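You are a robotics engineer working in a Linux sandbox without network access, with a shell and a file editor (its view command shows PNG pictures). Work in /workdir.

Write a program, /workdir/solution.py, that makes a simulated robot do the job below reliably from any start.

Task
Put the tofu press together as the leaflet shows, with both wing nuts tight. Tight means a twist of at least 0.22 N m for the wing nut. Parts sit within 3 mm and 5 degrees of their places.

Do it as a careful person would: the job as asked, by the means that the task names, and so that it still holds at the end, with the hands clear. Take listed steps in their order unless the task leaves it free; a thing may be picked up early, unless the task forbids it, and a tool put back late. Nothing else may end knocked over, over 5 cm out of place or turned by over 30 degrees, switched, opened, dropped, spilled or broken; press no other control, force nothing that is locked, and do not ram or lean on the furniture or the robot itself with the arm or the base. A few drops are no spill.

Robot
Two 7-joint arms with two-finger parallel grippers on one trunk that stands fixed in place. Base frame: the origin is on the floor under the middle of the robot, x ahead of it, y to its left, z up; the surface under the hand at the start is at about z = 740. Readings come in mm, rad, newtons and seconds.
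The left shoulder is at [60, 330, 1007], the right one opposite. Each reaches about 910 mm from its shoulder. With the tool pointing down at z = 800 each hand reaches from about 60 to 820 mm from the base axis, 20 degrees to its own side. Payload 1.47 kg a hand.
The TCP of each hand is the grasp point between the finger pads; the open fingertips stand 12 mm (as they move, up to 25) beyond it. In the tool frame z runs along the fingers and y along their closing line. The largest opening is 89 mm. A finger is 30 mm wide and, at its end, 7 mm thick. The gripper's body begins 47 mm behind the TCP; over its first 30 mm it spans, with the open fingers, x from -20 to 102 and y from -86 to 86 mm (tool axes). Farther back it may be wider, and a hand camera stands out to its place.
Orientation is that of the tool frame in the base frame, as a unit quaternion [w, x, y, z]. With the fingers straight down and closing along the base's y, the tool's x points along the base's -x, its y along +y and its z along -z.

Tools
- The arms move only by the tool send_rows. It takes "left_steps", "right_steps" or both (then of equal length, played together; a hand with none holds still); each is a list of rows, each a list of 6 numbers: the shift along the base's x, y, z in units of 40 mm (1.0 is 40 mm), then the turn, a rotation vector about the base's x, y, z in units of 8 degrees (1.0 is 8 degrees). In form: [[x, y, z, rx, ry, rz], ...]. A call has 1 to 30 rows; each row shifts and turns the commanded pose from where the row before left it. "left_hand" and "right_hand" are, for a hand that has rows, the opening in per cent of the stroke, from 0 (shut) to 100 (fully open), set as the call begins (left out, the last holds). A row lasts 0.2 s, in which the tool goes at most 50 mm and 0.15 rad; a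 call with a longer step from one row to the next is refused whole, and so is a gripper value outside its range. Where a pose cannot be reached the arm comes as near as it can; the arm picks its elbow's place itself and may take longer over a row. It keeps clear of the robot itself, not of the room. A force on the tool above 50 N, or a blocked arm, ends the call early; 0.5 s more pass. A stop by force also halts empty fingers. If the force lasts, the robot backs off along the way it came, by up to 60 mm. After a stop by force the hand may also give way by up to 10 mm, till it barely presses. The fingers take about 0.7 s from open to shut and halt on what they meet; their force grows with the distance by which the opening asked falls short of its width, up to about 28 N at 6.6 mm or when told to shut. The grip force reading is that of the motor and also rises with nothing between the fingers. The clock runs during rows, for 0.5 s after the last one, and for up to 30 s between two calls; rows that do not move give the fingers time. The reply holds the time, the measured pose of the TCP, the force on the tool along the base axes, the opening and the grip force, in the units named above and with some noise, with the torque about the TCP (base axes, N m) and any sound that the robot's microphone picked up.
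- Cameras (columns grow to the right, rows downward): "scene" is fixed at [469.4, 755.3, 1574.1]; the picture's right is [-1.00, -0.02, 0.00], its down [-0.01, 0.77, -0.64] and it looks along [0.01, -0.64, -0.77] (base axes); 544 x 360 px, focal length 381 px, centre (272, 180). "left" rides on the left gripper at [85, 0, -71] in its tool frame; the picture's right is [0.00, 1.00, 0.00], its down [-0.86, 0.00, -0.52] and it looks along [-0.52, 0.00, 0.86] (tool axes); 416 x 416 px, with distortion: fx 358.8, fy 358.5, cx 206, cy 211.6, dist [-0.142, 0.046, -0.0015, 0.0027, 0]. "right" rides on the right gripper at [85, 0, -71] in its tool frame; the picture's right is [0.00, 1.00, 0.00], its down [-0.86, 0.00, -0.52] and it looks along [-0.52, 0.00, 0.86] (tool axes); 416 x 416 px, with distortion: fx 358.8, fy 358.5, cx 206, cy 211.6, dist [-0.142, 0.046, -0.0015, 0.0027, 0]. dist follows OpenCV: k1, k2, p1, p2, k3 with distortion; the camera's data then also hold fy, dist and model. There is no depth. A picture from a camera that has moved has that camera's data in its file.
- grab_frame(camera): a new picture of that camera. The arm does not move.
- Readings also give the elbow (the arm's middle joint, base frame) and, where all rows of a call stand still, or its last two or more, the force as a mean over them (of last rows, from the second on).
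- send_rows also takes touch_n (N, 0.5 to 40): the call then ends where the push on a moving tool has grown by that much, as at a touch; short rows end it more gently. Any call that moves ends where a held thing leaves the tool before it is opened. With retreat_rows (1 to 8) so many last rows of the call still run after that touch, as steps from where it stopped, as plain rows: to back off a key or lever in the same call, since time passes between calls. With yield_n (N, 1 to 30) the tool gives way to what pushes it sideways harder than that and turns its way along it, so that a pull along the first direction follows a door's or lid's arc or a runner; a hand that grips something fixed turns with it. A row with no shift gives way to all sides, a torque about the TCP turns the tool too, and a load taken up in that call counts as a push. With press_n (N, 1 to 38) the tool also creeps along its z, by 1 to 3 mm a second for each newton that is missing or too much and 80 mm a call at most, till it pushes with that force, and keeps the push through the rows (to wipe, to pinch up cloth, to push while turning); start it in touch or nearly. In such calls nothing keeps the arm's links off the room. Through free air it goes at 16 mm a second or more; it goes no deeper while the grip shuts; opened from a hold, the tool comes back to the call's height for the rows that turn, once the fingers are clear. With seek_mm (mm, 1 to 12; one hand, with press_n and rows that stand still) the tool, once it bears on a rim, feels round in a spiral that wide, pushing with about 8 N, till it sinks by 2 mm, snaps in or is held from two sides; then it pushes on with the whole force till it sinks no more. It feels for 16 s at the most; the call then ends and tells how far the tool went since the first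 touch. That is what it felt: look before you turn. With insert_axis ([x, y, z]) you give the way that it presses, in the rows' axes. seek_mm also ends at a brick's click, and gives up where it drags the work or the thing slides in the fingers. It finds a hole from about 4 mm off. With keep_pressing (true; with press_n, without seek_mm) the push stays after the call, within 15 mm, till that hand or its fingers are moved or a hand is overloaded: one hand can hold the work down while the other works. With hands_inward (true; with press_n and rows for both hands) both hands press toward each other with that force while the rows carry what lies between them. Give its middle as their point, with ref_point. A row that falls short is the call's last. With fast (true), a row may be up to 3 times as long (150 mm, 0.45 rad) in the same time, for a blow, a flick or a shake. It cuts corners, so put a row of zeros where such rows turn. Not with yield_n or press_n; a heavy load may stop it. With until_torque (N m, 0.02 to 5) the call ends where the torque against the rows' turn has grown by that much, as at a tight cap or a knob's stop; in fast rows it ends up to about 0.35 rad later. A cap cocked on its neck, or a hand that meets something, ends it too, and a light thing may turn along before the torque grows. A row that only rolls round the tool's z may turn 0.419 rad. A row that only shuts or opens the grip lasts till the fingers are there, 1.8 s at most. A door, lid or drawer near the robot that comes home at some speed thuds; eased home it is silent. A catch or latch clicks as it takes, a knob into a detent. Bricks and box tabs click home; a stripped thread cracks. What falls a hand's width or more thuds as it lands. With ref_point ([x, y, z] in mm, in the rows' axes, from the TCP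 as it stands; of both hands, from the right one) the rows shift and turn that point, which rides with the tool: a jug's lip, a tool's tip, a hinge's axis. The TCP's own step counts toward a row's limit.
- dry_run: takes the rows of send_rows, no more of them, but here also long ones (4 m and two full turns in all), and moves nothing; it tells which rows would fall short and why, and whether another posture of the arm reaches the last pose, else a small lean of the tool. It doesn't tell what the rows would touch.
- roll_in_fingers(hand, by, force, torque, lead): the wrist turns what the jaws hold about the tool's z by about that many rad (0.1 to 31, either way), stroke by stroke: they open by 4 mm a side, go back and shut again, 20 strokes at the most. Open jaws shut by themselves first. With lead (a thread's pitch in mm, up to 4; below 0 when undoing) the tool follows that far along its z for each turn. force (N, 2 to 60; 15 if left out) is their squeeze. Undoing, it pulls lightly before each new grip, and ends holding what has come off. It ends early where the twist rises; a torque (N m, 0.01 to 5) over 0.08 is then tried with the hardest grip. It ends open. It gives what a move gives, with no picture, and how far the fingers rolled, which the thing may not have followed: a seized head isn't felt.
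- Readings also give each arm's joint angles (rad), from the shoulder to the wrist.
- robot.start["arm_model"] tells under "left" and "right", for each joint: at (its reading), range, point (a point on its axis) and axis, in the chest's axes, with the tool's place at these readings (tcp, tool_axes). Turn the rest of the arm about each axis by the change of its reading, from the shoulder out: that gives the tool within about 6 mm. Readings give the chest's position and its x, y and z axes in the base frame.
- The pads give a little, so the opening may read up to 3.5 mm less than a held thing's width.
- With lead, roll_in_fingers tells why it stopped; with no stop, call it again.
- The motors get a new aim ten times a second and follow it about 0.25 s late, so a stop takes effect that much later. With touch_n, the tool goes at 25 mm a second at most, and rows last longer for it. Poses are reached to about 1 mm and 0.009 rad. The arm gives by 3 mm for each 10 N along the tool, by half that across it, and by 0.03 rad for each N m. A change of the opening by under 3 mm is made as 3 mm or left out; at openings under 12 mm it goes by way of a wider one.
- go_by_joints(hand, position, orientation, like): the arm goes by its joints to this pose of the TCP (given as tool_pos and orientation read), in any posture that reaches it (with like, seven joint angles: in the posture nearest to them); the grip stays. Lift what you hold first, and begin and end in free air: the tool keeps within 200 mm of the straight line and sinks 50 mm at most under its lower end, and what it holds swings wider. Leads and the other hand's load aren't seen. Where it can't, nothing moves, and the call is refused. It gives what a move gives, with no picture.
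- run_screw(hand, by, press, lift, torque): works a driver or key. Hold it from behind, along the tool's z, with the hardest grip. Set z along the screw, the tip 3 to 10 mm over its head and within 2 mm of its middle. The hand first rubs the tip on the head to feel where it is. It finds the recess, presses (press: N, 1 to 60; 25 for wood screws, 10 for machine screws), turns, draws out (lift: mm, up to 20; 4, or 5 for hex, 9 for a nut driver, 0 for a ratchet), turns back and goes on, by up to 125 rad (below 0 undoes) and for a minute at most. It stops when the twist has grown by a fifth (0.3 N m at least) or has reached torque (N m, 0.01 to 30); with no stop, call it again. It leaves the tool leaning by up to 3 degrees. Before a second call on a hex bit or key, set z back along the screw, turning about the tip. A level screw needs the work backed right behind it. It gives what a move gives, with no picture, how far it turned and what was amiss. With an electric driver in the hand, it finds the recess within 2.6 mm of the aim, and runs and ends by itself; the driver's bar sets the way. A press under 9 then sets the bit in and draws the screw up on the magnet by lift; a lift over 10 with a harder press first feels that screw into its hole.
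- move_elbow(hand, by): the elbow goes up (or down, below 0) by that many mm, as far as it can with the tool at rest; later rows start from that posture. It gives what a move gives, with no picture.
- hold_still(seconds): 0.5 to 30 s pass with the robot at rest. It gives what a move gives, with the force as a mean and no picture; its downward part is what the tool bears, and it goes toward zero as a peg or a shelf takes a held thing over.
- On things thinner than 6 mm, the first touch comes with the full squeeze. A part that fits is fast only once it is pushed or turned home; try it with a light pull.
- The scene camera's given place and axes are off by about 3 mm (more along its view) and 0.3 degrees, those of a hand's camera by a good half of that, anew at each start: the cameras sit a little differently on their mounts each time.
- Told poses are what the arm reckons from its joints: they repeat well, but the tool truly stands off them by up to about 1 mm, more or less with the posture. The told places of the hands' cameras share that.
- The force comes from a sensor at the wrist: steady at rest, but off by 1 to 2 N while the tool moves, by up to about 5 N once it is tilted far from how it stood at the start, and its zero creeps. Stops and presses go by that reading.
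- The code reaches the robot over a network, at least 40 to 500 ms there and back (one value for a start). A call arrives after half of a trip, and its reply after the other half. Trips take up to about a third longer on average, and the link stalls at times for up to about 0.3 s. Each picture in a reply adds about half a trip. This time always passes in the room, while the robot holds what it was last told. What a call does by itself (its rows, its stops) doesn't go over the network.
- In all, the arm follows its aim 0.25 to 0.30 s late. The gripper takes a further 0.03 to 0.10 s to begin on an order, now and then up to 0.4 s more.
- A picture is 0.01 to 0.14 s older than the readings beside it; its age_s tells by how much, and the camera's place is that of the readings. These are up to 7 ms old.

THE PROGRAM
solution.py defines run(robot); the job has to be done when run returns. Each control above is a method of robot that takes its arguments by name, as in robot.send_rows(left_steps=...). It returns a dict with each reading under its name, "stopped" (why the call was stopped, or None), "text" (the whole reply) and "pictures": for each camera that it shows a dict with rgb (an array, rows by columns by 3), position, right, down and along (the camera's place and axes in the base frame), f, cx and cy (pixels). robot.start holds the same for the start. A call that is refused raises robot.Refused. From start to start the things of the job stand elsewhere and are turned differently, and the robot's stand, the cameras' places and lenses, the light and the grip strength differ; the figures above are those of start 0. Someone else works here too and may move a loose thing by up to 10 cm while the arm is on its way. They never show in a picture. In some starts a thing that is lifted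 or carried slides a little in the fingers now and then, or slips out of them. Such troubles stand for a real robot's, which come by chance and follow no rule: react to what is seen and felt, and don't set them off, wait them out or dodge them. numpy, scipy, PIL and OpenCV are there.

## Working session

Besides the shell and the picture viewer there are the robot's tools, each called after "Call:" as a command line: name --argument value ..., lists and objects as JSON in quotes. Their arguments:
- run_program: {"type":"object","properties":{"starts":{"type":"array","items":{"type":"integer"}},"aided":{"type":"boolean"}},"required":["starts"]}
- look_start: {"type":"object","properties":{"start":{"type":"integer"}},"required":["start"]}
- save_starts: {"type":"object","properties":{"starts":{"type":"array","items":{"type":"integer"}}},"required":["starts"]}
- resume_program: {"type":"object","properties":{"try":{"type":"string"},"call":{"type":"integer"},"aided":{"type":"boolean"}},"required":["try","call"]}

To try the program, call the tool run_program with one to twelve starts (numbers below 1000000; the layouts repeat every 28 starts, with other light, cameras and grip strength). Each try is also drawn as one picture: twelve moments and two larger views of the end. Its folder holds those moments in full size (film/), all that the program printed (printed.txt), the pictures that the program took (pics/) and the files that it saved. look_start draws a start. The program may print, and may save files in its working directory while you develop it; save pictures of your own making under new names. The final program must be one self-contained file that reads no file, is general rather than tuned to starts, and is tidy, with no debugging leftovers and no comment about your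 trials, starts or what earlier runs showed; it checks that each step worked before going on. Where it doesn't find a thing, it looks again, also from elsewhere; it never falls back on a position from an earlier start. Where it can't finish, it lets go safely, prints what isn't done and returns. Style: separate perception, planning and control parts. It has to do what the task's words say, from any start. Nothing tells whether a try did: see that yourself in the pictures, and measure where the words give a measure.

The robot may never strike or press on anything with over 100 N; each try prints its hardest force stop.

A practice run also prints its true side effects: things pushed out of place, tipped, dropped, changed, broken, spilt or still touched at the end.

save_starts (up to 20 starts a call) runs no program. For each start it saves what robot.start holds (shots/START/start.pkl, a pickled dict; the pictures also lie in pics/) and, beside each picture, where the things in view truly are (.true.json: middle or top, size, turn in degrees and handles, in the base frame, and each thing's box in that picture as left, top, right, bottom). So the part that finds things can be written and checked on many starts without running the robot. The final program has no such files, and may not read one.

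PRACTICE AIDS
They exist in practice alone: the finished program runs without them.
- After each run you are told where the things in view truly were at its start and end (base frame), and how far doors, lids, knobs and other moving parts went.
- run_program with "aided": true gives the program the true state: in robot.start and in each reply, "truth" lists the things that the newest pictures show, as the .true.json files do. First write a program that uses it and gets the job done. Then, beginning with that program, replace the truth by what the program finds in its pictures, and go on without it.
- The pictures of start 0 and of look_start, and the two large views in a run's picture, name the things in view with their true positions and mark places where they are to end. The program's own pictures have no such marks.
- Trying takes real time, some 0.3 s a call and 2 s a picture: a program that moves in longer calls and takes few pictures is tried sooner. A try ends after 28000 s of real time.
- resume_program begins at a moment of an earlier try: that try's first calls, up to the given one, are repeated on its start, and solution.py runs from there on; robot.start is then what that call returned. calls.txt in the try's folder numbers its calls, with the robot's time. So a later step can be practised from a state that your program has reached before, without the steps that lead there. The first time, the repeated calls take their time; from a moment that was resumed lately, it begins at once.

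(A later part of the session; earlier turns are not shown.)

```bash
cd /workdir && cat src/c_models.py src/d_vision.py
```

```text
TABLE_Z = 740.0                 # a first guess; the level is measured from the press base
MAT_HALF, MAT_THICKNESS = (420.0, 160.0), 14.0
BASE_THICKNESS, LEAFLET_HEIGHT = 22.0, 320.0
ROD_X, ROD_TOP = 125.0, 117.0   # from the middle of the base's top face
THREAD_PITCH = 1.25
STROKE = 89.0
HALF_TURN = [np.eye(3), turn(Z, 180)]
ON_EDGE = pose(R=turn(X, 90))


class Kind:
    """A sort of part: its shape, the turns that leave it alike, and the ways it may lie."""

    def __init__(self, name, shape, ups, step, symmetry=HALF_TURN, is_round=False, perches=(0,)):
        self.name, self.shape, self.ups, self.step = name, shape, unit(ups), step
        self.symmetry, self.is_round, self.perches = symmetry, is_round, perches
        self.corners = shape.corners().reshape(-1, 3)
        self.radius = np.linalg.norm(self.corners, axis=1).max()
        self.small = self.radius < 30
        self.skin = shape.skin(min(9.0, self.radius / 3.5))

    def attitudes(self):
        """Rotations that cover all the ways in which such a part may lie."""
        count = int(np.clip(self.radius * 0.7, 18, 90)) // 2 * 2
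        found = []
        for up in self.ups:
            alike = any(np.allclose(S @ up, up) for S in self.symmetry[1:])
            yaws = np.arange(count // 2 if alike else count) * 360 / count
            found += [turn(Z, a) @ swing(up, Z) for a in (yaws[:1] if alike and self.is_round else yaws)]
        return np.array(found)

    def nearest(self, T, like):
        """The pose that looks the same as T and is turned most like the other."""
        R = max((T[:3, :3] @ S for S in self.symmetry), key=lambda R: np.trace(R.T @ like[:3, :3]))
        if self.is_round:
            axis = R[:, 2] * np.sign(R[:, 2] @ like[:3, 2] + 1e-9)
            R = swing(like[:3, 2], axis) @ like[:3, :3]
        return pose(T[:3, 3], R)


def leaning(*tilts, count=4):
    """Directions that lean from z by these angles, all round half of the compass."""
    return [turn(Z, 180 * i / count) @ turn(Y, t) @ Z for t in tilts for i in range(count)]


def slab(shape, a, b, low, high):
    return shape.box([-a, -b, low], [a, b, high]).prism(rectangle(a, b), low, high)


def wall_shape(length, height, notches, frame):
    a, h, floor = length / 2, height / 2, height / 2 - 27.3
    shape = Shape("light").box([-a, -h, -5], [a, floor, 5], frame)
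    outline, end = [(-a, -h), (a, -h), (a, h)], a
    for x in notches:
        side = [(6.9, h), (5.55, h - 2.6), (5.55, floor)]
        outline += [(x + u, v) for u, v in side] + [(x - u, v) for u, v in side[::-1]]
        shape.box([x + 6, floor, -5], [end, h, 5], frame)
        end = x - 6
    return shape.box([-a, floor, -5], [end, h, 5], frame).prism(outline + [(-a, h)], -5, 5, frame)


def base_shape():
    shape = Shape("dark", 5).box([-150, -70, -BASE_THICKNESS], [150, 70, 0]).prism(rectangle(149.9, 69.9), -19, 0)
    for k in (-1, 1):
        shape.opening(rectangle(100.7, 5.6, (0, 35 * k)), 0)
        shape.box([k * ROD_X - 3.6, -3.6, 0], [k * ROD_X + 3.6, 3.6, ROD_TOP])
        shape.box([k * ROD_X - 7, -7, 0], [k * ROD_X + 7, 7, 6])
    return shape


def plate_shape():
    shape = slab(Shape("white", 4), 83, 29, -4, 4)
    return shape.bore(3.5, (39, 0), -4, 4).bore(3.5, (-39, 0), -4, 4)


def lid_shape():
    shape = slab(Shape("light", 2.5), 33, 29, -37, -25).box([-17.5, -10, -25], [17.5, 10, 37])
    return shape.prism(rectangle(17.4, 9.7), -25, 37, foot=False)


def bar_shape():
    shape = slab(Shape("dark", 4), 144.9, 14.9, -9, 9)
    return shape.bore(4.75, (ROD_X, 0), -9, 9).bore(4.75, (-ROD_X, 0), -9, 9)


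def washer_shape():
    return Shape("white", 2).rod(12.4, -4, 4).prism(circle(12.4, n=32), -4, 4).bore(4.5, (0, 0), -4, 4)


def nut_shape():
    shape = Shape("brass", 1.5).rod(7.5, -11, -0.2, n=4).prism(circle(7.6), -11, -0.2).bore(4.6, (0, 0), -11, -0.2)
    wing = [(7, -8.8), (19, -3), (21, 7), (20.3, 9.6), (18, 11), (13.5, 11), (11.5, 9.8), (7, 1)]
    for R in HALF_TURN:
        frame = pose(R=R) @ ON_EDGE
        shape.prism(wing, -1.75, 1.75, frame)
        shape.box([6, -4, -1.75], [19, 1, 1.75], frame).box([12, 0, -1.75], [20, 10.3, 1.75], frame)
    return shape


EITHER_FACE = HALF_TURN + [turn(X, 180), turn(Y, 180)]
BASE = Kind("press base", base_shape(), [Z], 12)
PLATE = Kind("drain plate", plate_shape(), [Z], 7, EITHER_FACE, perches=(7, 0))
LONG_WALL = Kind("long wall", wall_shape(200, 68, (78, 0, -78), ON_EDGE), [Z, Y], 6)
SHORT_WALL = Kind("short wall", wall_shape(114, 52, (35, -35), inv(ON_EDGE)), [Z, Y], 5)
LID = Kind("pressing lid", lid_shape(), [Z, *leaning(19), turn(X, 73) @ Z, turn(Y, 76) @ Z], 7)
BAR = Kind("press bar", bar_shape(), [Z, Y, turn(X, 25) @ Z, turn(X, 60) @ Z], 7, EITHER_FACE)
WASHER = Kind("nylon washer", washer_shape(), [Z, *leaning(30, 55, 90, count=1)], 3, EITHER_FACE, is_round=True)
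NUT = Kind("wing nut", nut_shape(), [Z, -Z, *leaning(30, 150), *leaning(60, 90, 120, count=6)], 3)
MAT = slab(Shape("mat", 12), *MAT_HALF, -MAT_THICKNESS, 0)
TABLE = Shape().box([-1500, -1500, -60], [1500, 1500, 0])


def rack_shape(kind):
    """The blocks or rails that hold a part of this kind at first, in the part's frame."""
    x, y, low, high = {PLATE: (60, 39, -11, -4), LONG_WALL: (70, 14, -34, -23), SHORT_WALL: (49, 14, -26, -15)}[kind]
    shape = Shape()
    for k in (-1, 1):
        for near, far in [(-y, y)] if kind is PLATE else [(5.5, y), (-y, -5.5)]:
            shape.box([k * x - 7, near, low], [k * x + 7, far, high])
    return shape


def fingertip(width):
    """How far the fingertips stand beyond the TCP at this opening."""
    return np.sqrt(55 ** 2 - (width / 2 - 9) ** 2) - 30


def finger_shape(width):
    shape, w, tip = Shape(), width / 2, fingertip(width)
    for k in (-1, 1):
        shape.box([-15.5, k * w, tip - 40], [15.5, k * (w + 7), tip])
        shape.box([-9, k * (w + 7), tip - 45], [9, k * (w + 14), tip - 9])
        shape.box([-14, k * (0.8 * w + 3), tip - 72], [14, k * (w + 18), tip - 40])
        shape.box([-8, k * (w + 18), tip - 80], [8, k * (w + 34), tip - 47])
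        shape.box([-8, k * (w + 34), tip - 88], [8, k * (0.8 * w + 53), tip - 59])
    return shape


def pad_outline(width):
    """The edges of the open fingers that their camera sees against the room."""
    shape, w, tip = Shape("black", 1.5), width / 2, fingertip(width)
    for k in (-1, 1):
        shape.line(np.array([11, k * w, tip - PAD[0]]), np.array([-10, k * w, tip - PAD[0]]), -k * Y, Z)
        shape.line(np.array([-PAD[1], k * w, tip - 6]), np.array([-PAD[1], k * w, tip - 26]), -k * Y, -X)
        for _ in range(4):
            shape.line(np.array([PAD[2], k * (w + 2.5), tip]), np.array([PAD[2], k * (w + 5.5), tip]), X, Z)
    return shape


PAD = [1.0, 14.5, 14.3]


def body_shape():
    shape = Shape().box([-22, -52, -75], [29, 52, -45]).box([-33, -52, -125], [36, 52, -75])
    shape.box([-39, -48, -185], [39, 48, -125]).box([-50, -50, -290], [50, 50, -185])
    shape.box([-57, -18, -119], [-33, 18, -81])
    return shape.box([74, -15, -98], [113, 15, -64]).box([36, -6, -126], [74, 6, -92])


def hand_shape(width):
    """The whole hand, its body with a margin."""
    return finger_shape(width).add(body_shape(), grow=2.0)


class Seat:
    """Where a part belongs on the base, and from how far above it meets what guides it."""

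    def __init__(self, kind, at, entry, yaw=0):
        self.kind, self.pose, self.entry = kind, pose(at, turn(Z, yaw)), entry


SEATS = [Seat(PLATE, (0, 0, 4), 6.5),
         *[Seat(LONG_WALL, (0, y, 26), 8) for y in (35, -35)],
         *[Seat(SHORT_WALL, (x, 0, 34), 24.7, 90) for x in (78, 0, -78)],
         *[Seat(LID, (x, 0, 45), 52) for x in (39, -39)],
         Seat(BAR, (0, 0, 91), 35),
         *[Seat(WASHER, (x, 0, 104), 17) for x in (ROD_X, -ROD_X)],
         *[Seat(NUT, (x, 0, 119), 9) for x in (ROD_X, -ROD_X)]]
# ======================================================================================
# Perception: pictures, material colours, fitting shapes to edges, searching for parts.
# ======================================================================================
# Colours of the materials against the mat's: log(R/G), log(G/B), log(G); middles and spreads.
SWATCHES = {
    "mat": [((0.00, 0.00, -0.05), (0.04, 0.03, 0.25)), ((0.00, 0.04, -0.7), (0.05, 0.05, 0.3))],
    "table": [((0.35, 0.00, -0.15), (0.02, 0.025, 0.22)), ((0.35, 0.02, -0.7), (0.03, 0.035, 0.25))],
    "dark": [((0.49, -0.01, -0.35), (0.04, 0.04, 0.2)), ((0.51, 0.12, -1.15), (0.07, 0.07, 0.25))],
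    "light": [((0.44, 0.28, -0.25), (0.035, 0.05, 0.22)), ((0.35, 0.15, 0.35), (0.06, 0.04, 0.15))],
    "brass": [((0.33, 0.9, -0.8), (0.13, 0.22, 0.35)), ((0.39, 0.52, 0.05), (0.05, 0.08, 0.22)),
              ((0.29, 0.35, 0.35), (0.06, 0.05, 0.18)), ((0.18, 0.55, -0.55), (0.1, 0.13, 0.25))],
    "white": [((0.21, -0.17, 0.5), (0.03, 0.04, 0.18)), ((0.21, -0.1, 0.0), (0.045, 0.04, 0.25))],
    "black": [((0.26, -0.11, -1.15), (0.035, 0.045, 0.3))],
}
SIZE = 480
CENTRE = SIZE / 2


class Lens:
    """A hand's camera: how to straighten its pictures, and how it truly sits on the tool."""

    def __init__(self, picture, tool):
        self.f = float(picture["f"])
        told = np.array([[self.f, 0, picture["cx"]], [0, picture.get("fy", self.f), picture["cy"]], [0, 0, 1]])
        ideal = np.array([[self.f, 0, CENTRE], [0, self.f, CENTRE], [0, 0, 1]])
        bend = np.array(picture.get("dist", np.zeros(5)), float)
        self.maps = cv2.initUndistortRectifyMap(told, bend, None, ideal, (SIZE, SIZE), cv2.CV_32FC1)
        rows, columns = picture["rgb"].shape[:2]
        self.valid = (self.maps[0] > 3) & (self.maps[0] < columns - 4) & (self.maps[1] > 3) & (self.maps[1] < rows - 4)
        self.mount = inv(tool) @ self.told_pose(picture)
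        self.error = np.zeros(6)
        self.mat_colour = np.array([118.0, 143.0, 113.0])

    @staticmethod
    def told_pose(picture):
        return pose(picture["position"], orthonormal(np.array([picture[k] for k in ("right", "down", "along")]).T))

    def balance(self, rgb):
        """The mat's colour in this picture, or as last seen."""
        r, g, b = small = rgb[::4, ::4].reshape(-1, 3).T + 4.0
        green = (g > 1.08 * r) & (g > b) & (g > 50) & (b > 0.72 * r)
        if green.sum() > 300:
            self.mat_colour = np.median(small[:, green], 1)
        return self.mat_colour


class View:
    """One straightened picture, with the place of its camera and of the fingers in it."""

    def __init__(self, lens, picture, tool, width):
        self.lens, self.told, self.tool = lens, Lens.told_pose(picture), tool
        self.fingers, self.pads = (finger_shape(width), tool), pad_outline(width)
        self.balance = lens.balance(picture["rgb"])
        self.image = cv2.remap(picture["rgb"].astype(np.float32), *lens.maps, cv2.INTER_CUBIC).clip(0, 255)
        self.shares = {}
        self.place()

    def place(self, shift=(0.0, 0.0, 0.0)):
        self.shift = np.array(shift)
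        self.pose = shifted(self.told @ nudged(np.eye(4), self.lens.error), shift)
        self.eye, self.to_camera = self.pose[:3, 3], inv(self.pose)

    def project(self, points):
        c = apply(self.to_camera, points)
        return CENTRE + self.lens.f * c[..., :2] / np.maximum(c[..., 2:], 5)

    def at(self, layer, points):
        """A layer's values where these points show; the layer's corner value stands for outside."""
        u = np.clip(self.project(points) + 0.5, 0, SIZE - 1).astype(int)
        return layer[u[..., 1], u[..., 0]]

    def share(self, material):
        """How likely each pixel is to show this material, from 0 to 255."""
        if not self.shares:
            logs = np.log((cv2.GaussianBlur(self.image, (0, 0), 0.7) + 4) / self.balance.astype(np.float32))
            tones = [logs[..., 0] - logs[..., 1], logs[..., 1] - logs[..., 2], logs[..., 1]]
            odds = {name: sum((1 + sum(((t - m) / s) ** 2 for t, m, s in zip(tones, middle, spread)) / 6) ** -4.5
                              / float(np.prod(spread) * len(swatches)) for middle, spread in swatches)
                    for name, swatches in SWATCHES.items()}
            total = sum(odds.values()) + 1e-3
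            self.shares.update({name: (255 * o / total * self.lens.valid).astype(np.uint8) for name, o in odds.items()})
        return self.shares[material]

    def outline(self, placed, grow=0):
        """The pixels that these placed shapes cover."""
        mask = np.zeros((SIZE, SIZE), np.uint8)
        for shape, T in placed:
            for corners in self.project(apply(T, shape.corners())):
                hull = cv2.convexHull((corners.clip(-4000, 4000) * 8).astype(np.int32))
                cv2.fillConvexPoly(mask, hull, 1, cv2.LINE_8, 3)
        return (cv2.dilate(mask, np.ones((2 * grow + 1,) * 2, np.uint8)) if grow else mask) > 0

    def evidence(self, material, known):
        """For each pixel, from -1 to 1, whether it shows a not yet known thing of this material."""
        share = self.share(material).astype(np.float32)
        if material == "brass":
            share = share + 0.3 * self.share("light")
        elif material == "light":
            share = share + 0.5 * self.share("brass")
        layer = (share / 127.5 - 1).astype(np.float32)
        others = self.outline([(s, T) for s, T in known if s.colour not in (material, None)], 1)
        layer[others] = np.clip(layer[others], -0.3, 0.3 if material == "brass" else 1)
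        layer[self.outline([(s, T) for s, T in known if s.colour in (material, None)] + [self.fingers], 2)] = 0
        return layer * self.lens.valid


class EdgeMatch:
    """The edges of a placed shape that a view should show, each paired with an edge in the picture."""

    def __init__(self, shape, T, view, blockers, reach):
        R, points = T[:3, :3], apply(T, shape.edge)
        sight = unit(view.eye - points) @ R
        a, b = (shape.face_a * sight).sum(1), (shape.face_b * sight).sum(1)
        rim = ((a > 0) != (b > 0)) & ~shape.inner
        shown = np.where(shape.inner, a > 0.15, rim | ((np.minimum(a, b) > 0.06) & ~shape.smooth))
        i = np.flatnonzero(shown & view.at(view.lens.valid, points))
        i = i[~Solids([(shape, T)]).hides(points[i], view.eye, -0.2, 1.5)]
        i = i[~Solids([view.fingers] * (shape.colour != "black")).hides(points[i], view.eye, 1.0)]
        i = i[~blockers.hides(points[i], view.eye, 0.3, 2.5)]
        self.view, self.local, self.rim, self.count = view, shape.edge[i], rim[i], len(i)
        self.normal, self.target = np.zeros((2, self.count, 2))
        self.trust, self.support = np.zeros((2, self.count))
        if self.count:
            spot = view.project(points[i])
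            along = unit(view.project(points[i] + 0.1 * shape.tangent[i] @ R.T) - spot)
            outward = view.project(points[i] + 0.1 * (shape.face_a[i] + shape.face_b[i]) @ R.T) - spot
            self.normal = along[:, ::-1] * [1, -1]
            self.normal *= np.where((self.normal * outward).sum(1) < 0, -1, 1)[:, None]
            onto_a = ((view.project(points[i] - 0.1 * shape.face_b[i] @ R.T) - spot) * self.normal).sum(1)
            more_lit = (shape.face_a[i] - shape.face_b[i]) @ R[2]
            brighter = np.sign(onto_a * more_lit) * (np.abs(more_lit) > 0.5) * ~self.rim * (shape.colour != "brass")
            self.scan(spot, along, shape.colour, shape.inner[i], brighter, reach)

    def scan(self, spot, along, material, inner, brighter, reach):
        """Look across each edge for the best step in colour; faces that look up are the brighter ones."""
        steps = np.arange(-reach - 3, reach + 3.01, 0.5)
        line = spot[:, None] + steps[:, None] * self.normal[:, None]

        def sample(layer, aside=0.0, how=cv2.INTER_LINEAR):
            grid = (line + aside * along[:, None]).astype(np.float32)
            return cv2.remap(layer, grid[..., 0], grid[..., 1], how)

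        colour = sum(sample(self.view.image, k, cv2.INTER_CUBIC) for k in (-1, 0, 1)) / 3
        change = colour[:, 6:-4] - colour[:, 4:-6]
        hue = change - change.mean(2, keepdims=True)
        slope = np.sqrt((change ** 2).sum(2) + 8 * (hue ** 2).sum(2))
        peak = (slope[:, 1:-1] >= slope[:, 2:]) & (slope[:, 1:-1] >= slope[:, :-2])
        strength = slope[:, 1:-1] / (slope[:, 1:-1] + 6 + 0.1 * colour[:, 6:-6].mean(2))
        own = sample(self.view.share(material)) / 255
        inside = np.maximum(own[:, 1:-11], own[:, 3:-9])
        outside = np.minimum(own[:, 11:-1], own[:, 9:-3])
        fits = np.where(self.rim[:, None], (0.3 + 0.7 * inside) * (1 - 0.4 * outside),
                        0.3 + 0.5 * np.where(inner[:, None], np.maximum(inside, outside), (inside + outside) / 2))
        fits = fits * np.where(change[:, 1:-1].sum(2) * brighter[:, None] < 0, 0.35, 1)
        steps = steps[6:-6]
        merit = peak * strength ** 2 * fits * (sample(self.view.lens.valid.astype(np.uint8))[:, 6:-6] > 0)
        k, n = (merit * np.exp(-(steps / (0.75 * reach)) ** 2 / 2)).argmax(1), np.arange(self.count)
        before, here, after = slope[n, k], slope[n, k + 1], slope[n, k + 2]
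        away = steps[k] + np.clip(0.25 * (after - before) / np.maximum(2 * here - before - after, 1e-3), -0.5, 0.5)
        self.target = spot + away[:, None] * self.normal
        self.trust = np.minimum(1, 2.5 * merit[n, k])
        self.support = self.trust * np.exp(-(away / 0.9) ** 2 / 2)

    def terms(self, T, reach):
        """Normal equations for steps of the shape, the view and the lens; outlines may look fat or thin."""
        points = apply(T, self.local)
        c = apply(self.view.to_camera, points)
        miss = ((self.target - self.view.project(points)) * self.normal).sum(1)
        pull = np.c_[self.normal, -(self.normal * c[:, :2]).sum(1) / c[:, 2]] * self.view.lens.f / c[:, 2:]
        world = pull @ self.view.pose[:3, :3].T
        rows = np.c_[world, np.cross(points - T[:3, 3], world), -world, -pull, -np.cross(c, pull), miss]
        weights = self.trust / (1 + (miss / (0.35 * reach)) ** 2) ** 2 * min(1.0, (2 / reach) ** 2)
        fat = (weights * self.rim) @ rows
        return rows.T @ (rows * weights[:, None]) - np.outer(fat, fat) / (weights @ self.rim + 0.4 ** -2)


def doubt(shift, spin, R=np.eye(3)):
    """The weight of a belief in a pose: spreads in mm and degrees, along and about the axes R."""
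    spreads = np.r_[np.broadcast_to(shift, 3), np.radians(np.broadcast_to(spin, 3))]
    axes = np.kron(np.eye(2), R)
    return axes @ np.diag(spreads ** -2.0) @ axes.T


class Fit:
    """A shape, a belief in its pose (which may go with a carrier's), and what pictures make of it."""

    def __init__(self, shape, guess, belief, start=None, carrier=None):
        self.shape, self.guess, self.belief, self.carrier = shape, guess, belief, carrier
        self.pose = guess if start is None else start
        self.count, self.quality, self.spread = 0, 0.0, None

    def expected(self):
        return self.carrier.pose @ inv(self.carrier.guess) @ self.guess if self.carrier else self.guess


def belief_terms(fits, size):
    """The normal equations of the beliefs alone."""
    H, g = np.zeros((size, size)), np.zeros(size)
    for i, fit in enumerate(fits):
        J = np.eye(6, size, 6 * i)
        if fit.carrier:
            k = 6 * fits.index(fit.carrier)
            J[:, k:k + 6] = -np.eye(6)
            J[:3, k + 3:k + 6] = np.cross(np.eye(3), fit.pose[:3, 3] - fit.carrier.pose[:3, 3])
        H += J.T @ fit.belief @ J
        g += J.T @ fit.belief @ offset(fit.pose, fit.expected())
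    return H, g


def adjust(fits, views, known, reaches=(8, 5, 3, 2, 1.5), slack=0.4, calibrate=False):
    """Move shapes, and the views within their slack, until the shapes' edges lie on the pictures' edges."""
    views, n = [copy.copy(v) for v in views], 6 * len(fits)
    size = n + 3 * len(views) + 6
    firmness = np.r_[np.repeat(np.broadcast_to(slack, len(views)) ** -2.0, 3),
                     np.diag(doubt((1.5, 1.5, 3), 0.2)) * (1 if calibrate else 1e6)]

    def match(reach):
        blockers = [Solids(known + [(f.shape, f.pose) for f in fits if f is not fit]) for fit in fits]
        return [(i, j, EdgeMatch(fit.shape, fit.pose, view, blockers[i], reach))
                for i, fit in enumerate(fits) for j, view in enumerate(views)]

    for reach in reaches:
        matches = [m for m in match(reach) if m[2].count]
        pads = [EdgeMatch(v.pads, shifted(v.tool, v.shift), v, Solids([]), 1.5 * reach) for v in views * calibrate]
        for _ in range(3):
            H, g = belief_terms(fits, size)
            for view, edges in zip(views, pads):
                terms = edges.terms(shifted(view.tool, view.shift), 1.5 * reach) / len(views)
                H[-6:, -6:] += terms[9:-1, 9:-1]
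                g[-6:] += terms[9:-1, -1]
            H[n:, n:] += np.diag(firmness)
            g[n:] -= firmness * np.concatenate([v.shift for v in views] + [views[0].lens.error * calibrate])
            for i, j, edges in matches:
                terms = edges.terms(fits[i].pose, reach)
                k = np.r_[6 * i:6 * i + 6, n + 3 * j:n + 3 * j + 3, size - 6:size]
                H[np.ix_(k, k)] += terms[:-1, :-1]
                g[k] += terms[:-1, -1]
            step = np.linalg.solve(H, g)
            for i, fit in enumerate(fits):
                fit.pose = nudged(fit.pose, step[6 * i:6 * i + 6])
            if calibrate:
                views[0].lens.error = views[0].lens.error + step[-6:]
            for j, view in enumerate(views):
                view.place(view.shift + step[n + 3 * j:n + 3 * j + 3])
    matches, spread = match(1.5), np.linalg.inv(H)
    for i, fit in enumerate(fits):
        own = [edges for k, _, edges in matches if k == i]
        fit.count = sum(edges.count for edges in own)
        fit.quality = sum(edges.support.sum() for edges in own) / (fit.count + 10)
        fit.spread = spread[6 * i:6 * i + 6, 6 * i:6 * i + 6]
    return fits[0]


def covered(layer, view, corners):
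    """The sum of a layer over the pixels that these boxes cover, in square mm at their distance."""
    spots = view.project(corners)
    low = np.clip(spots.min((0, 1)), 0, SIZE - 1).astype(int)
    high = np.clip(spots.max((0, 1)) + 2, 1, SIZE).astype(int)
    patch = layer[low[1]:high[1], low[0]:high[0]]
    if not patch.size:
        return 0.0
    mask = np.zeros(patch.shape, np.uint8)
    for box in ((spots - low).clip(-4000, 4000) * 8).astype(np.int32):
        cv2.fillConvexPoly(mask, cv2.convexHull(box), 1, cv2.LINE_8, 3)
    return float(patch[mask > 0].sum()) * (np.linalg.norm(corners.mean((0, 1)) - view.eye) / view.lens.f) ** 2


def best_apart(positions, rotations, scores, spacing, degrees, count):
    """Indices of the best scores, leaving out those that lie much as a better one does."""
    left, chosen = np.argsort(-scores), []
    while len(left) and len(chosen) < count:
        chosen.append(left[0])
        alike = np.einsum("nij,ij->n", rotations[left], rotations[left[0]]) > 1 + 2 * np.cos(np.radians(degrees))
        left = left[~(alike & (np.linalg.norm(positions[left] - positions[left[0]], axis=1) < spacing))]
    return np.array(chosen, int)


def leaders(positions, scores, each):
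    """Indices of the best scores, with at most so many from each 50 mm square."""
    cells = (positions[:, :2] // 50) @ [1, 1000]
    order = np.lexsort((-scores, cells))
    order = order[np.arange(len(order)) - np.searchsorted(cells[order], cells[order]) < each]
    return order[np.argsort(-scores[order])]


class Search:
    """Looks in several views for parts of one kind that lie on the ground beside the known things."""

    def __init__(self, kind, views, known, ground):
        self.kind, self.views, self.ground, self.known = kind, views, ground, known
        self.layers = [v.evidence(kind.shape.colour, known) for v in views]
        if kind.shape.colour == "white":
            for view, layer in zip(views, self.layers):
                labels = ndimage.label(ndimage.binary_opening(layer > 0, iterations=2))[0]
                largest = 12 * (kind.radius * view.lens.f / (view.eye[2] - TABLE_Z - 20)) ** 2
                layer[(np.bincount(labels.ravel()) > largest)[labels] & (labels > 0)] = 0
        self.boxes, self.attitudes = kind.shape.corners(), kind.attitudes()
        self.feet = kind.corners[np.unique((kind.corners @ self.attitudes[:, 2].T).argsort(0)[:4])]

    def rest_height(self, spots, R):
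        feet = self.feet @ R.T
        return (self.ground(spots[..., None, :] + feet[:, :2]) - feet[:, 2]).max(-1)

    def cover(self, T, layers=None):
        placed = apply(T, self.boxes)
        return sum(covered(layer, v, placed) for v, layer in zip(self.views, layers or self.layers))

    def spots(self, low, high):
        """Places between low and high where the views show something of the part's colour."""
        axes = [np.arange(a, b + 1, self.kind.step) for a, b in zip(low, high)]
        spots = np.stack(np.meshgrid(*axes), -1).reshape(-1, 2)
        grown = [cv2.dilate(layer, np.ones((7, 7), np.uint8)) for layer in self.layers]
        lifts = np.unique(np.round(-(self.feet @ self.attitudes[:, 2].T).min(0) / 8) * 8)
        heat = np.max([sum(v.at(g, np.c_[spots, self.ground(spots) + lift]) for v, g in zip(self.views, grown))
                       for lift in lifts], 0)
        return spots[np.argsort(-heat)[:min(500000 // len(self.attitudes), (heat > 0.5).sum())]]

    def guesses(self, spots, count):
        """Rough poses over these spots that cover the most evidence, no one place getting all of them."""
        kind = self.kind
        at = np.vstack([np.c_[spots, self.rest_height(spots, R)] for R in self.attitudes])
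        R, scores = np.repeat(self.attitudes, len(spots), 0), 0
        order = np.random.default_rng(0).permutation(len(kind.skin))
        for probes, each, keep in ((order[:8], 2500, 20000), (order[8:70], 400, 3000)):
            points = at[:, None] + 0.85 * kind.skin[probes] @ R.transpose(0, 2, 1)
            scores = scores + sum(v.at(layer, points).sum(1) for v, layer in zip(self.views, self.layers))
            best = leaders(at, scores, each)[:keep]
            at, R, scores = at[best], R[best], scores[best]
        best = best_apart(at, R, scores, 1.5 * kind.step, min(25, 700 / kind.radius), 600)
        best = best[leaders(at[best], scores[best], 40)[:200]]
        at, R = at[best], R[best]
        scores = np.array([self.cover(pose(p, r)) for p, r in zip(at, R)])
        best = best_apart(at, R, scores, max(3 * kind.step, 0.4 * kind.radius), 35, 60)
        best = best[leaders(at[best], scores[best], 5 if kind.small else 2)[:count]]
        return [pose(at[i], R[i]) for i in best if scores[i] > 0]

    def climb(self, T):
        """Slide and turn a pose on the ground to where it covers the most evidence."""
        best, size = self.cover(T), float(self.kind.step)
        for _ in range(25):
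            before = best
            long = unit(T[:3, 0] * [1, 1, 0] + 1e-6 * X)
            for way in (np.r_[long, 0, 0, 0], np.r_[np.cross(Z, long), 0, 0, 0], np.r_[0, 0, 0, Z / self.kind.radius]):
                for sign in (1, -1):
                    trial = nudged(T, sign * size * way)
                    trial[2, 3] = self.rest_height(trial[:2, 3], trial[:3, :3])
                    score = self.cover(trial)
                    if score > best:
                        T, best = trial, score
                        break
            size /= 2 if best == before else 1
            if size < 0.7:
                break
        return T

    def examine(self, guess):
        """The fit near a guess, with how purely it covers evidence."""
        shape = self.kind.shape
        views = [v for v in self.views if v.at(v.lens.valid, apply(guess, self.kind.skin)).mean() > 0.2]
        tilt = 1 if np.abs(guess[2, :3]).max() > 0.999 and not self.kind.small else 10
        views = views or self.views
        rough = adjust([Fit(shape, guess, doubt((5, 5, 0.3 * tilt), (tilt, tilt, 10)))], views, self.known, (6, 4))
        fit = adjust([Fit(shape, rough.pose, doubt((5, 5, 2), 10))], views, self.known, (4, 3, 2, 2))
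        fit.purity = self.purity(fit.pose)
        return fit

    def purity(self, T):
        """How far the pixels that a part at T would cover have its colour, from -1 to 1."""
        return self.cover(T) / (self.cover(T, [np.abs(layer) for layer in self.layers]) + 120)

    def run(self, low, high, count=10):
        """The fits found between low and high, the best borne out first."""
        spots = self.spots(low, high)
        fits = [self.examine(self.climb(T)) for T in self.guesses(spots, count)] if len(spots) else []
        fits = [f for f in fits if f.purity > 0.1 and f.count > 25]
        return sorted(fits, key=lambda f: -f.quality)
```

```bash
cd /workdir && cat src/e_scene.py src/f_read.py src/k_kin.py src/m_plan.py
```

```text
class Part:
    """One part of the kit: loose at a pose, or on its seat at a pose relative to the base."""

    def __init__(self, kind, T):
        self.kind, self.pose = kind, T
        self.seat = self.on_base = None
        self.failed = []

    def blame(self, arm, grip):
        """What it costs to take this part much as in an attempt that failed."""
        return sum(15 * (np.linalg.norm(offset(hold, grip.hold) * [1, 1, 1, 30, 30, 30]) < 12) + 2 * (side is arm)
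                   for side, hold in self.failed)


class Scene:
    """What is known of the table and of everything on it."""

    def __init__(self):
        self.table_z, self.base, self.mat = TABLE_Z, None, None
        self.parts, self.racks, self.walls = [], [], []
        self.unexplored = [(Shape().box([150, -900, 0], [1200, 900, 165]).box([680, -900, 0], [1200, 900, 270]),
                            pose([0, 0, TABLE_Z]))]

    def loose(self, kind):
        return [p for p in self.parts if p.kind is kind and not p.seat]

    def missing(self, kind):
        return sum(seat.kind is kind for seat in SEATS) - sum(part.kind is kind for part in self.parts)

    def seated(self):
        return [p for p in self.parts if p.seat]

    def move_base(self, T):
        self.base = T
        for part in self.seated():
            part.pose = T @ part.on_base

    def things(self, without=()):
        """The placed shapes of the kit and its racks."""
        base = [(BASE.shape, self.base)] if self.base is not None and BASE not in without else []
        return base + self.racks + [(p.kind.shape, p.pose) for p in self.parts if p not in without]

    def floor(self):
        return [(TABLE, pose([0, 0, self.table_z]))] + ([(MAT, self.mat)] if self.mat is not None else [])

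    def obstacles(self, without=(), more=()):
        return Solids(self.things(without) + self.floor() + self.walls + self.unexplored + list(more))

    def ground(self, with_press=True):
        """A function that gives the height of what a loose part could lie on."""
        if self.mat is None:
            return lambda spots: np.full(spots.shape[:-1], self.table_z + MAT_THICKNESS)
        heights = np.full((1300, 1800), self.table_z, np.float32)
        press = [(Shape().box([-150, -70, -1], [150, 70, 0]), self.base)]
        press += [(p.kind.shape, p.pose) for p in self.seated()]
        boxes = [c for shape, T in [(MAT, self.mat)] + press * with_press for c in apply(T, shape.corners())]
        for corners in sorted(boxes, key=lambda c: c[:, 2].max()):
            hull = cv2.convexHull((8 * (corners[:, 1::-1] + [900, 0])).astype(np.int32))
            cv2.fillConvexPoly(heights, hull, float(np.sort(corners[:, 2])[4:].mean()), cv2.LINE_8, 3)

        def height(spots):
            cell = np.clip(spots + [0.5, 900.5], 0, [1299, 1799]).astype(int)
            return heights[cell[..., 0], cell[..., 1]]

        return height


PLANE_STEP = 4.0


def plane_map(views, material, height):
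    """How much each cell of a level plane looks like this material, and the cells' places."""
    cells = np.stack(np.meshgrid(np.arange(100, 1200, PLANE_STEP), np.arange(-800, 800, PLANE_STEP)), -1)
    points = np.dstack([cells, np.full(cells.shape[:2], height)])
    total, count = 0, 0
    for view in views:
        seen = view.at(view.lens.valid & ~view.outline([view.fingers], 3), points)
        total, count = total + seen * (view.at(view.share(material), points) / 255), count + seen
    return total / np.maximum(count, 1), cells


def largest_patch(mask):
    labels, count = ndimage.label(mask)
    return labels == 1 + np.argmax(np.bincount(labels.ravel())[1:]) if count else mask


def level_pose(T, z):
    return pose([*T[:2, 3], z], turn(Z, heading(T)))


def read_mat(scene, views):
    share, cells = plane_map(views, "mat", scene.table_z + MAT_THICKNESS)
    patch = largest_patch(ndimage.binary_closing(ndimage.binary_opening(share > 0.4, iterations=2), iterations=4))
    centre, sides, yaw = cv2.minAreaRect(cells[patch].astype(np.float32))
    guess = pose([*centre, scene.table_z + MAT_THICKNESS], turn(Z, yaw + 90 * (sides[1] > sides[0])))
    fit = adjust([Fit(MAT, guess, doubt((20, 20, 0.1), (0.01, 0.01, 3)))], views, scene.things(), (14, 8, 5, 3, 2))
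    scene.mat = level_pose(fit.pose, guess[2, 3])


def read_leaflet(scene, views):
    """Wall off the leaflet: a large white patch beyond the mat, which leans back from its foot."""
    share, cells = plane_map(views, "white", scene.table_z)
    local = apply(inv(scene.mat), np.dstack([cells, 0 * share]))
    beyond = (np.abs(local[..., :2]) > np.add(MAT_HALF, 15)).any(2) & (cells[..., 0] > scene.mat[0, 3])
    printed = share + plane_map(views, "dark", scene.table_z)[0] * ndimage.binary_dilation(share > 0.7, iterations=8)
    patch = largest_patch(ndimage.binary_opening(beyond & (printed > 0.55), iterations=4))
    if patch.sum() * PLANE_STEP ** 2 < 4000:
        return
    hull = cv2.approxPolyDP(cv2.convexHull(cells[patch].astype(np.float32)), 5, True)[:, 0].astype(float)
    sides = np.roll(hull, -1, 0) - hull
    middles = hull + sides / 2
    foot = np.argmax(-sides[:, 1] * np.exp((hull[:, 0].min() - middles[:, 0]) / 60))
    frame = pose([*middles[foot], scene.table_z], turn(Z, 90 + np.degrees(np.arctan2(*sides[foot, ::-1]))))
    half = max(np.linalg.norm(sides[foot]) / 2 + 40, 210)
    scene.walls.append((Shape().box([-3, -half, 0], [200, half, LEAFLET_HEIGHT]), frame @ pose(R=turn(Y, 20))))


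def resting(kind, T, ground):
    """A belief in the pose of a part that lies near T: level and on the ground if it seems so."""
    up = np.argmax(np.abs(T[2, :3]))
    axis = T[:3, up] * np.sign(T[2, up])
    flat = angle(axis, Z) < (9 if kind.small else 4) and (up == 2 or not kind.small)
    guess = pose(T[:3, 3], swing(axis, Z) @ T[:3, :3]) if flat else T
    points = apply(guess, kind.skin)
    drop = (points[:, 2] - ground(points[:, :2])).min()
    if abs(drop) > 4:
        return T, doubt(4, 6)
    return raised(guess, -drop), doubt((4, 4, 0.3), (0.3, 0.3, 8)) if flat else doubt((4, 4, 1), 8)


def refit(scene, part, views, reaches=(7, 4, 2.5, 1.5)):
    """Fit a loose part anew where it was last seen."""
    known, ground = scene.things([part]) + scene.floor(), scene.ground()
    fit = Fit(part.kind.shape, *resting(part.kind, part.pose, ground))
    adjust([fit], views, known, reaches[:-1])
    return adjust([Fit(part.kind.shape, *resting(part.kind, fit.pose, ground), start=fit.pose)], views, known,
                  reaches[-2:])


def believable(kind, fit):
    quality, purity = {NUT: (0.4, 0.15), WASHER: (0.45, 0.4)}.get(kind, (0.58, 0.5))
    return fit.quality > quality and fit.purity > purity and fit.count > 50


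def candidates(scene, kind, views, middle, reach):
    """Fits of a kind's shape near a middle that are believable and keep out of the known things."""
    known, ground, fits = scene.things() + scene.walls, scene.ground(), []
    for perch in kind.perches:
        search = Search(kind, views, known, lambda spots: ground(spots) + perch)
        fits += [fit for fit in search.run(middle[:2] - reach, middle[:2] + reach, 10) if believable(kind, fit)]
    return fits


def read_parts(scene, zones, kinds):
    """Search zones (views, middle, reach) for the parts of these kinds that are not yet known."""
    count = None
    while count != len(scene.parts):
        count = len(scene.parts)
        for kind in filter(scene.missing, kinds):
            fits = [(fit, zone[0]) for zone in zones for fit in candidates(scene, kind, *zone)]
            for fit, views in sorted(fits, key=lambda pair: -pair[0].quality * pair[0].purity ** 0.3):
                known = scene.things() + scene.walls
                if scene.missing(kind) and (Solids(known).distance(apply(fit.pose, 0.8 * kind.skin)) < 0).mean() < 0.1:
                    fit.purity = Search(kind, views, known, None).purity(fit.pose)
                    if DEBUG: print('   ', kind.name, fit.pose[:3, 3].round(), 'q %.2f p %.2f n %d' % (fit.quality, fit.purity, fit.count))
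                    if believable(kind, fit):
                        scene.parts.append(Part(kind, fit.pose))


def read_racks(scene):
    """Parts that lie as they are handed out stand in racks, which stay behind."""
    for part in scene.parts:
        if part.kind in (PLATE, LONG_WALL, SHORT_WALL) and abs(part.pose[2, 2]) > 0.99:
            scene.racks.append((rack_shape(part.kind), level_pose(part.pose, part.pose[2, 3])))


def calibrate(scene, views):
    """Find how a camera sits on its tool, and the base's place, from views of things at rest."""
    base = Fit(BASE.shape, scene.base, doubt((5, 5, 3), (0.05, 0.05, 2)))
    large = [p for p in scene.parts if not p.kind.small]
    adjust([base] + [Fit(p.kind.shape, p.pose, doubt(3, 2)) for p in large], views,
           scene.things([BASE] + large), (8, 6, 4, 3, 2, 1.5), calibrate=True)
    for view in views:
        view.place()
    return base


# ======================================================================================
# Planning: postures, viewpoints, routes and grasps.
# ======================================================================================
class Kinematics:
    """Forward and inverse kinematics of one arm, for many postures at once."""

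    def __init__(self, start, side):
        model = start["arm_model"][side]
        chest = pose(start["chest position"], orthonormal(np.array(start["chest axes"]).T))
        self.zero = np.array(model["at"], float)
        self.limits = np.array(model["range"], float)
        self.points = apply(chest, model["point"])
        self.axes = unit(np.array(model["axis"]) @ chest[:3, :3].T)
        self.tool = chest @ pose(model["tcp"], orthonormal(np.array(model["tool_axes"]).T))
        self.skews = np.array([np.cross(np.eye(3), a) for a in self.axes])
        self.shoulder = self.points[0]

    def forward(self, q):
        """Tool poses, and a point on and the direction of every joint axis."""
        R, t = np.tile(np.eye(3), (len(q), 1, 1)), np.zeros((len(q), 3))
        points, axes = np.empty((2, len(q), 7, 3))
        for i, K in enumerate(self.skews):
            points[:, i], axes[:, i] = R @ self.points[i] + t, R @ self.axes[i]
            a = (q[:, i] - self.zero[i])[:, None, None]
            R = R @ (np.eye(3) + np.sin(a) * K + (1 - np.cos(a)) * (K @ K))
            t = points[:, i] - R @ self.points[i]
        T = np.tile(np.eye(4), (len(q), 1, 1))
        T[:, :3, :3], T[:, :3, 3] = R, t
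        return T @ self.tool, points, axes

    def track(self, q, goals, rounds):
        """Joint angles near q that reach the goals with the elbow up, and what is missing (mm)."""
        q = np.array(q, float)
        for _ in range(rounds):
            T, points, axes = self.forward(q)
            spin = logm(goals[:, :3, :3] @ T[:, :3, :3].transpose(0, 2, 1))
            error = np.hstack([goals[:, :3, 3] - T[:, :3, 3], 200 * spin])
            J = np.concatenate([np.cross(axes, T[:, None, :3, 3] - points), 200 * axes], 2)
            ease = np.zeros_like(q)
            ease[:, 2] = -0.1 * np.sin(q[:, 2])
            rest = error - np.einsum("nij,ni->nj", J, ease)
            step = ease + (J @ np.linalg.solve(J.transpose(0, 2, 1) @ J + 100 * np.eye(6), rest[..., None]))[..., 0]
            q += step / np.maximum(1, np.abs(step).max(1, keepdims=True) / 0.5)
            q[:, :6] = np.clip(q[:, :6], self.limits[:6, 0] + 0.1, self.limits[:6, 1] - 0.1)
        return q, np.linalg.norm(error, axis=1)

    def solve(self, goals):
        """Natural postures for the goals, and how much reach each has to spare (mm; below 0: none)."""
        goals = np.array(goals)
        out = goals[:, :3, 3] - 247 * goals[:, :3, 2] - self.shoulder
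        seed = np.tile([0, 0.1, 0, 1.6, 0, 1.4, 0], (len(goals), 1))
        seed[:, 0] = np.arctan2(out[:, 1], out[:, 0]) * np.sign(self.axes[0, 2])
        T, _, axes = self.forward(seed)
        roll = np.arctan2(np.einsum("ni,ni->n", goals[:, :3, 0], T[:, :3, 1]),
                          np.einsum("ni,ni->n", goals[:, :3, 0], T[:, :3, 0]))
        seed[:, 6] = roll * np.sign(np.einsum("ni,ni->n", axes[:, 6], T[:, :3, 2]))
        q, missing = self.track(seed, goals, 22)
        q[:, 6] = (q[:, 6] + np.pi) % (2 * np.pi) - np.pi
        spare = 649 - np.linalg.norm(self.forward(q)[1][:, 4] - self.shoulder, axis=1)
        return q, np.where(missing < 1.5, spare, -missing)

    def path(self, q, start, goal, stride=40.0, spin=0.14, roll_rate=0.3):
        """Poses from start to goal along a straight line, rolling the way the last joint allows."""
        tip = logm(swing(start[:3, 2], goal[:3, 2]))
        rest = (expm(tip) @ start[:3, :3]).T @ goal[:3, :3]
        roll = np.arctan2(rest[1, 0], rest[0, 0])
        shift = goal[:3, 3] - start[:3, 3]

        def at(s, r):
            return pose(start[:3, 3] + s * shift, expm(s * tip) @ start[:3, :3] @ expm(s * r * Z))

        if np.linalg.norm(shift) > 30 or abs(roll) + np.linalg.norm(tip) > 0.3:
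            rolls = [roll, roll - 2 * np.pi * (np.sign(roll) or 1)]
            qs = np.array([q, q])
            for s in np.linspace(0, 1, 13)[1:]:
                qs, _ = self.track(qs, np.array([at(s, r) for r in rolls]), 2)
            roll = rolls[int(abs(qs[0, 6]) > abs(qs[1, 6]) + 0.25)]
        only_rolls = np.linalg.norm(tip) < 0.03 and np.linalg.norm(shift) < 2
        turning = np.hypot(np.linalg.norm(tip), roll) / (roll_rate if only_rolls else spin)
        n = int(np.ceil(max(1, np.linalg.norm(shift) / stride, turning)))
        return [at((i + 1) / n, roll) for i in range(n)]


class Trouble(Exception):
    """A step did not work out."""


def yawed(yaw, pitch=0.0):
    """The hand pointing down; at yaw 0 its camera is on the robot's side."""
    return turn(Z, yaw) @ turn(Y, pitch) @ DOWN


def backed(T, by):
    """A tool pose (or several) drawn back along its fingers."""
    return T @ pose(-by * Z)


def strain(kinematics, tools, obstacles):
    """How awkward each tool pose is for an arm; infinite where it cannot be taken."""
    q, spare = kinematics.solve(tools)
    joints = kinematics.forward(q)[1]
    links = np.stack([joints[:, 3], (joints[:, 3] + joints[:, 4]) / 2, joints[:, 4]], 1)
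    room = obstacles.distance(links, 100).min(1)
    roll = np.abs(q[:, 6])
    cost = 25 * np.maximum(roll - 1.9, 0) + 0.15 * np.maximum(50 - spare, 0) + 0.01 * np.maximum(250 - spare, 0)
    cost += 10 * np.maximum(0.3 - np.abs(q[:, 5]), 0) + 10 * np.maximum(np.abs(q[:, 4]) - 1.3, 0)
    elbow_behind = kinematics.shoulder[0] - joints[:, 3, 0]
    cost += 0.3 * np.maximum(elbow_behind - 20, 0)
    return np.where((spare > 4) & (roll < 2.75) & (room > 75) & (elbow_behind < 115), cost, np.inf)


def viewpoints(arm, target, distance, obstacles, eyes=(), probes=None, load=None):
    """Tool poses from which the arm's camera sees the target well, unlike the given eyes; best first."""
    camera = arm.lens.mount
    tools = np.array([pose(target, yawed(yaw, pitch)) @ pose(-camera[:3, 3] - distance * camera[:3, 2])
                      for yaw in range(0, 360, 20) for pitch in (-12, 3, 18)])
    places = (tools @ camera)[:, :3, 3]
    cost = strain(arm.kinematics, tools, obstacles)
    cost[obstacles.clearance(load or hand_shape(STROKE), tools) < 20] = np.inf
    probes = np.array([target + 10 * Z]) if probes is None else probes
    for i in np.flatnonzero(np.isfinite(cost)):
        shift, spin = gap(arm.tool, tools[i])
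        cost[i] += 0.01 * shift + 0.03 * spin + 40 * obstacles.hides(probes, places[i], 0, 3).mean()
        cost[i] += sum(0.6 * max(0, 45 - angle(places[i] - target, eye - target)) for eye in eyes)
    return [(cost[i], tools[i]) for i in np.argsort(cost) if np.isfinite(cost[i])]


def route(arm, goal, obstacles, shape, margin=14.0):
    """Waypoints that take a shape in the arm's tool frame to the goal, clear of the obstacles."""
    start, kinematics = arm.tool, arm.kinematics
    ends = obstacles.clearance(shape, [start, goal])

    def within_reach(T):
        for _ in range(12):
            if kinematics.solve([T])[1][0] > 5:
                break
            T = shifted(T, 12 * unit((kinematics.shoulder - T[:3, 3] + 247 * T[:3, 2]) * [1, 1, 0]))
        return T

    def room(a, b, q):
        return obstacles.clearance(shape, kinematics.path(q, a, b, 12, 0.06, 0.06)).min()

    distance, spin = gap(start, goal)
    if room(start, goal, arm.joints) >= (min(margin, ends.min() - 1) if distance < 60 and spin < 20 else margin):
        return [goal]
    lowest = max(start[2, 3], goal[2, 3])
    for height in lowest + np.array([0, 25, 50, 80, 115, 150, 200]):
        up, over = (within_reach(raised(T, height - T[2, 3])) for T in (start, goal))
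        if (room(up, over, arm.joints) >= margin and room(start, up, arm.joints) >= min(2, ends[0] - 0.7)
                and room(over, goal, kinematics.solve([over])[0][0]) >= min(2, ends[1] - 0.7)):
            return [up, over, goal]
    raise Trouble("no free way for the hand")
```

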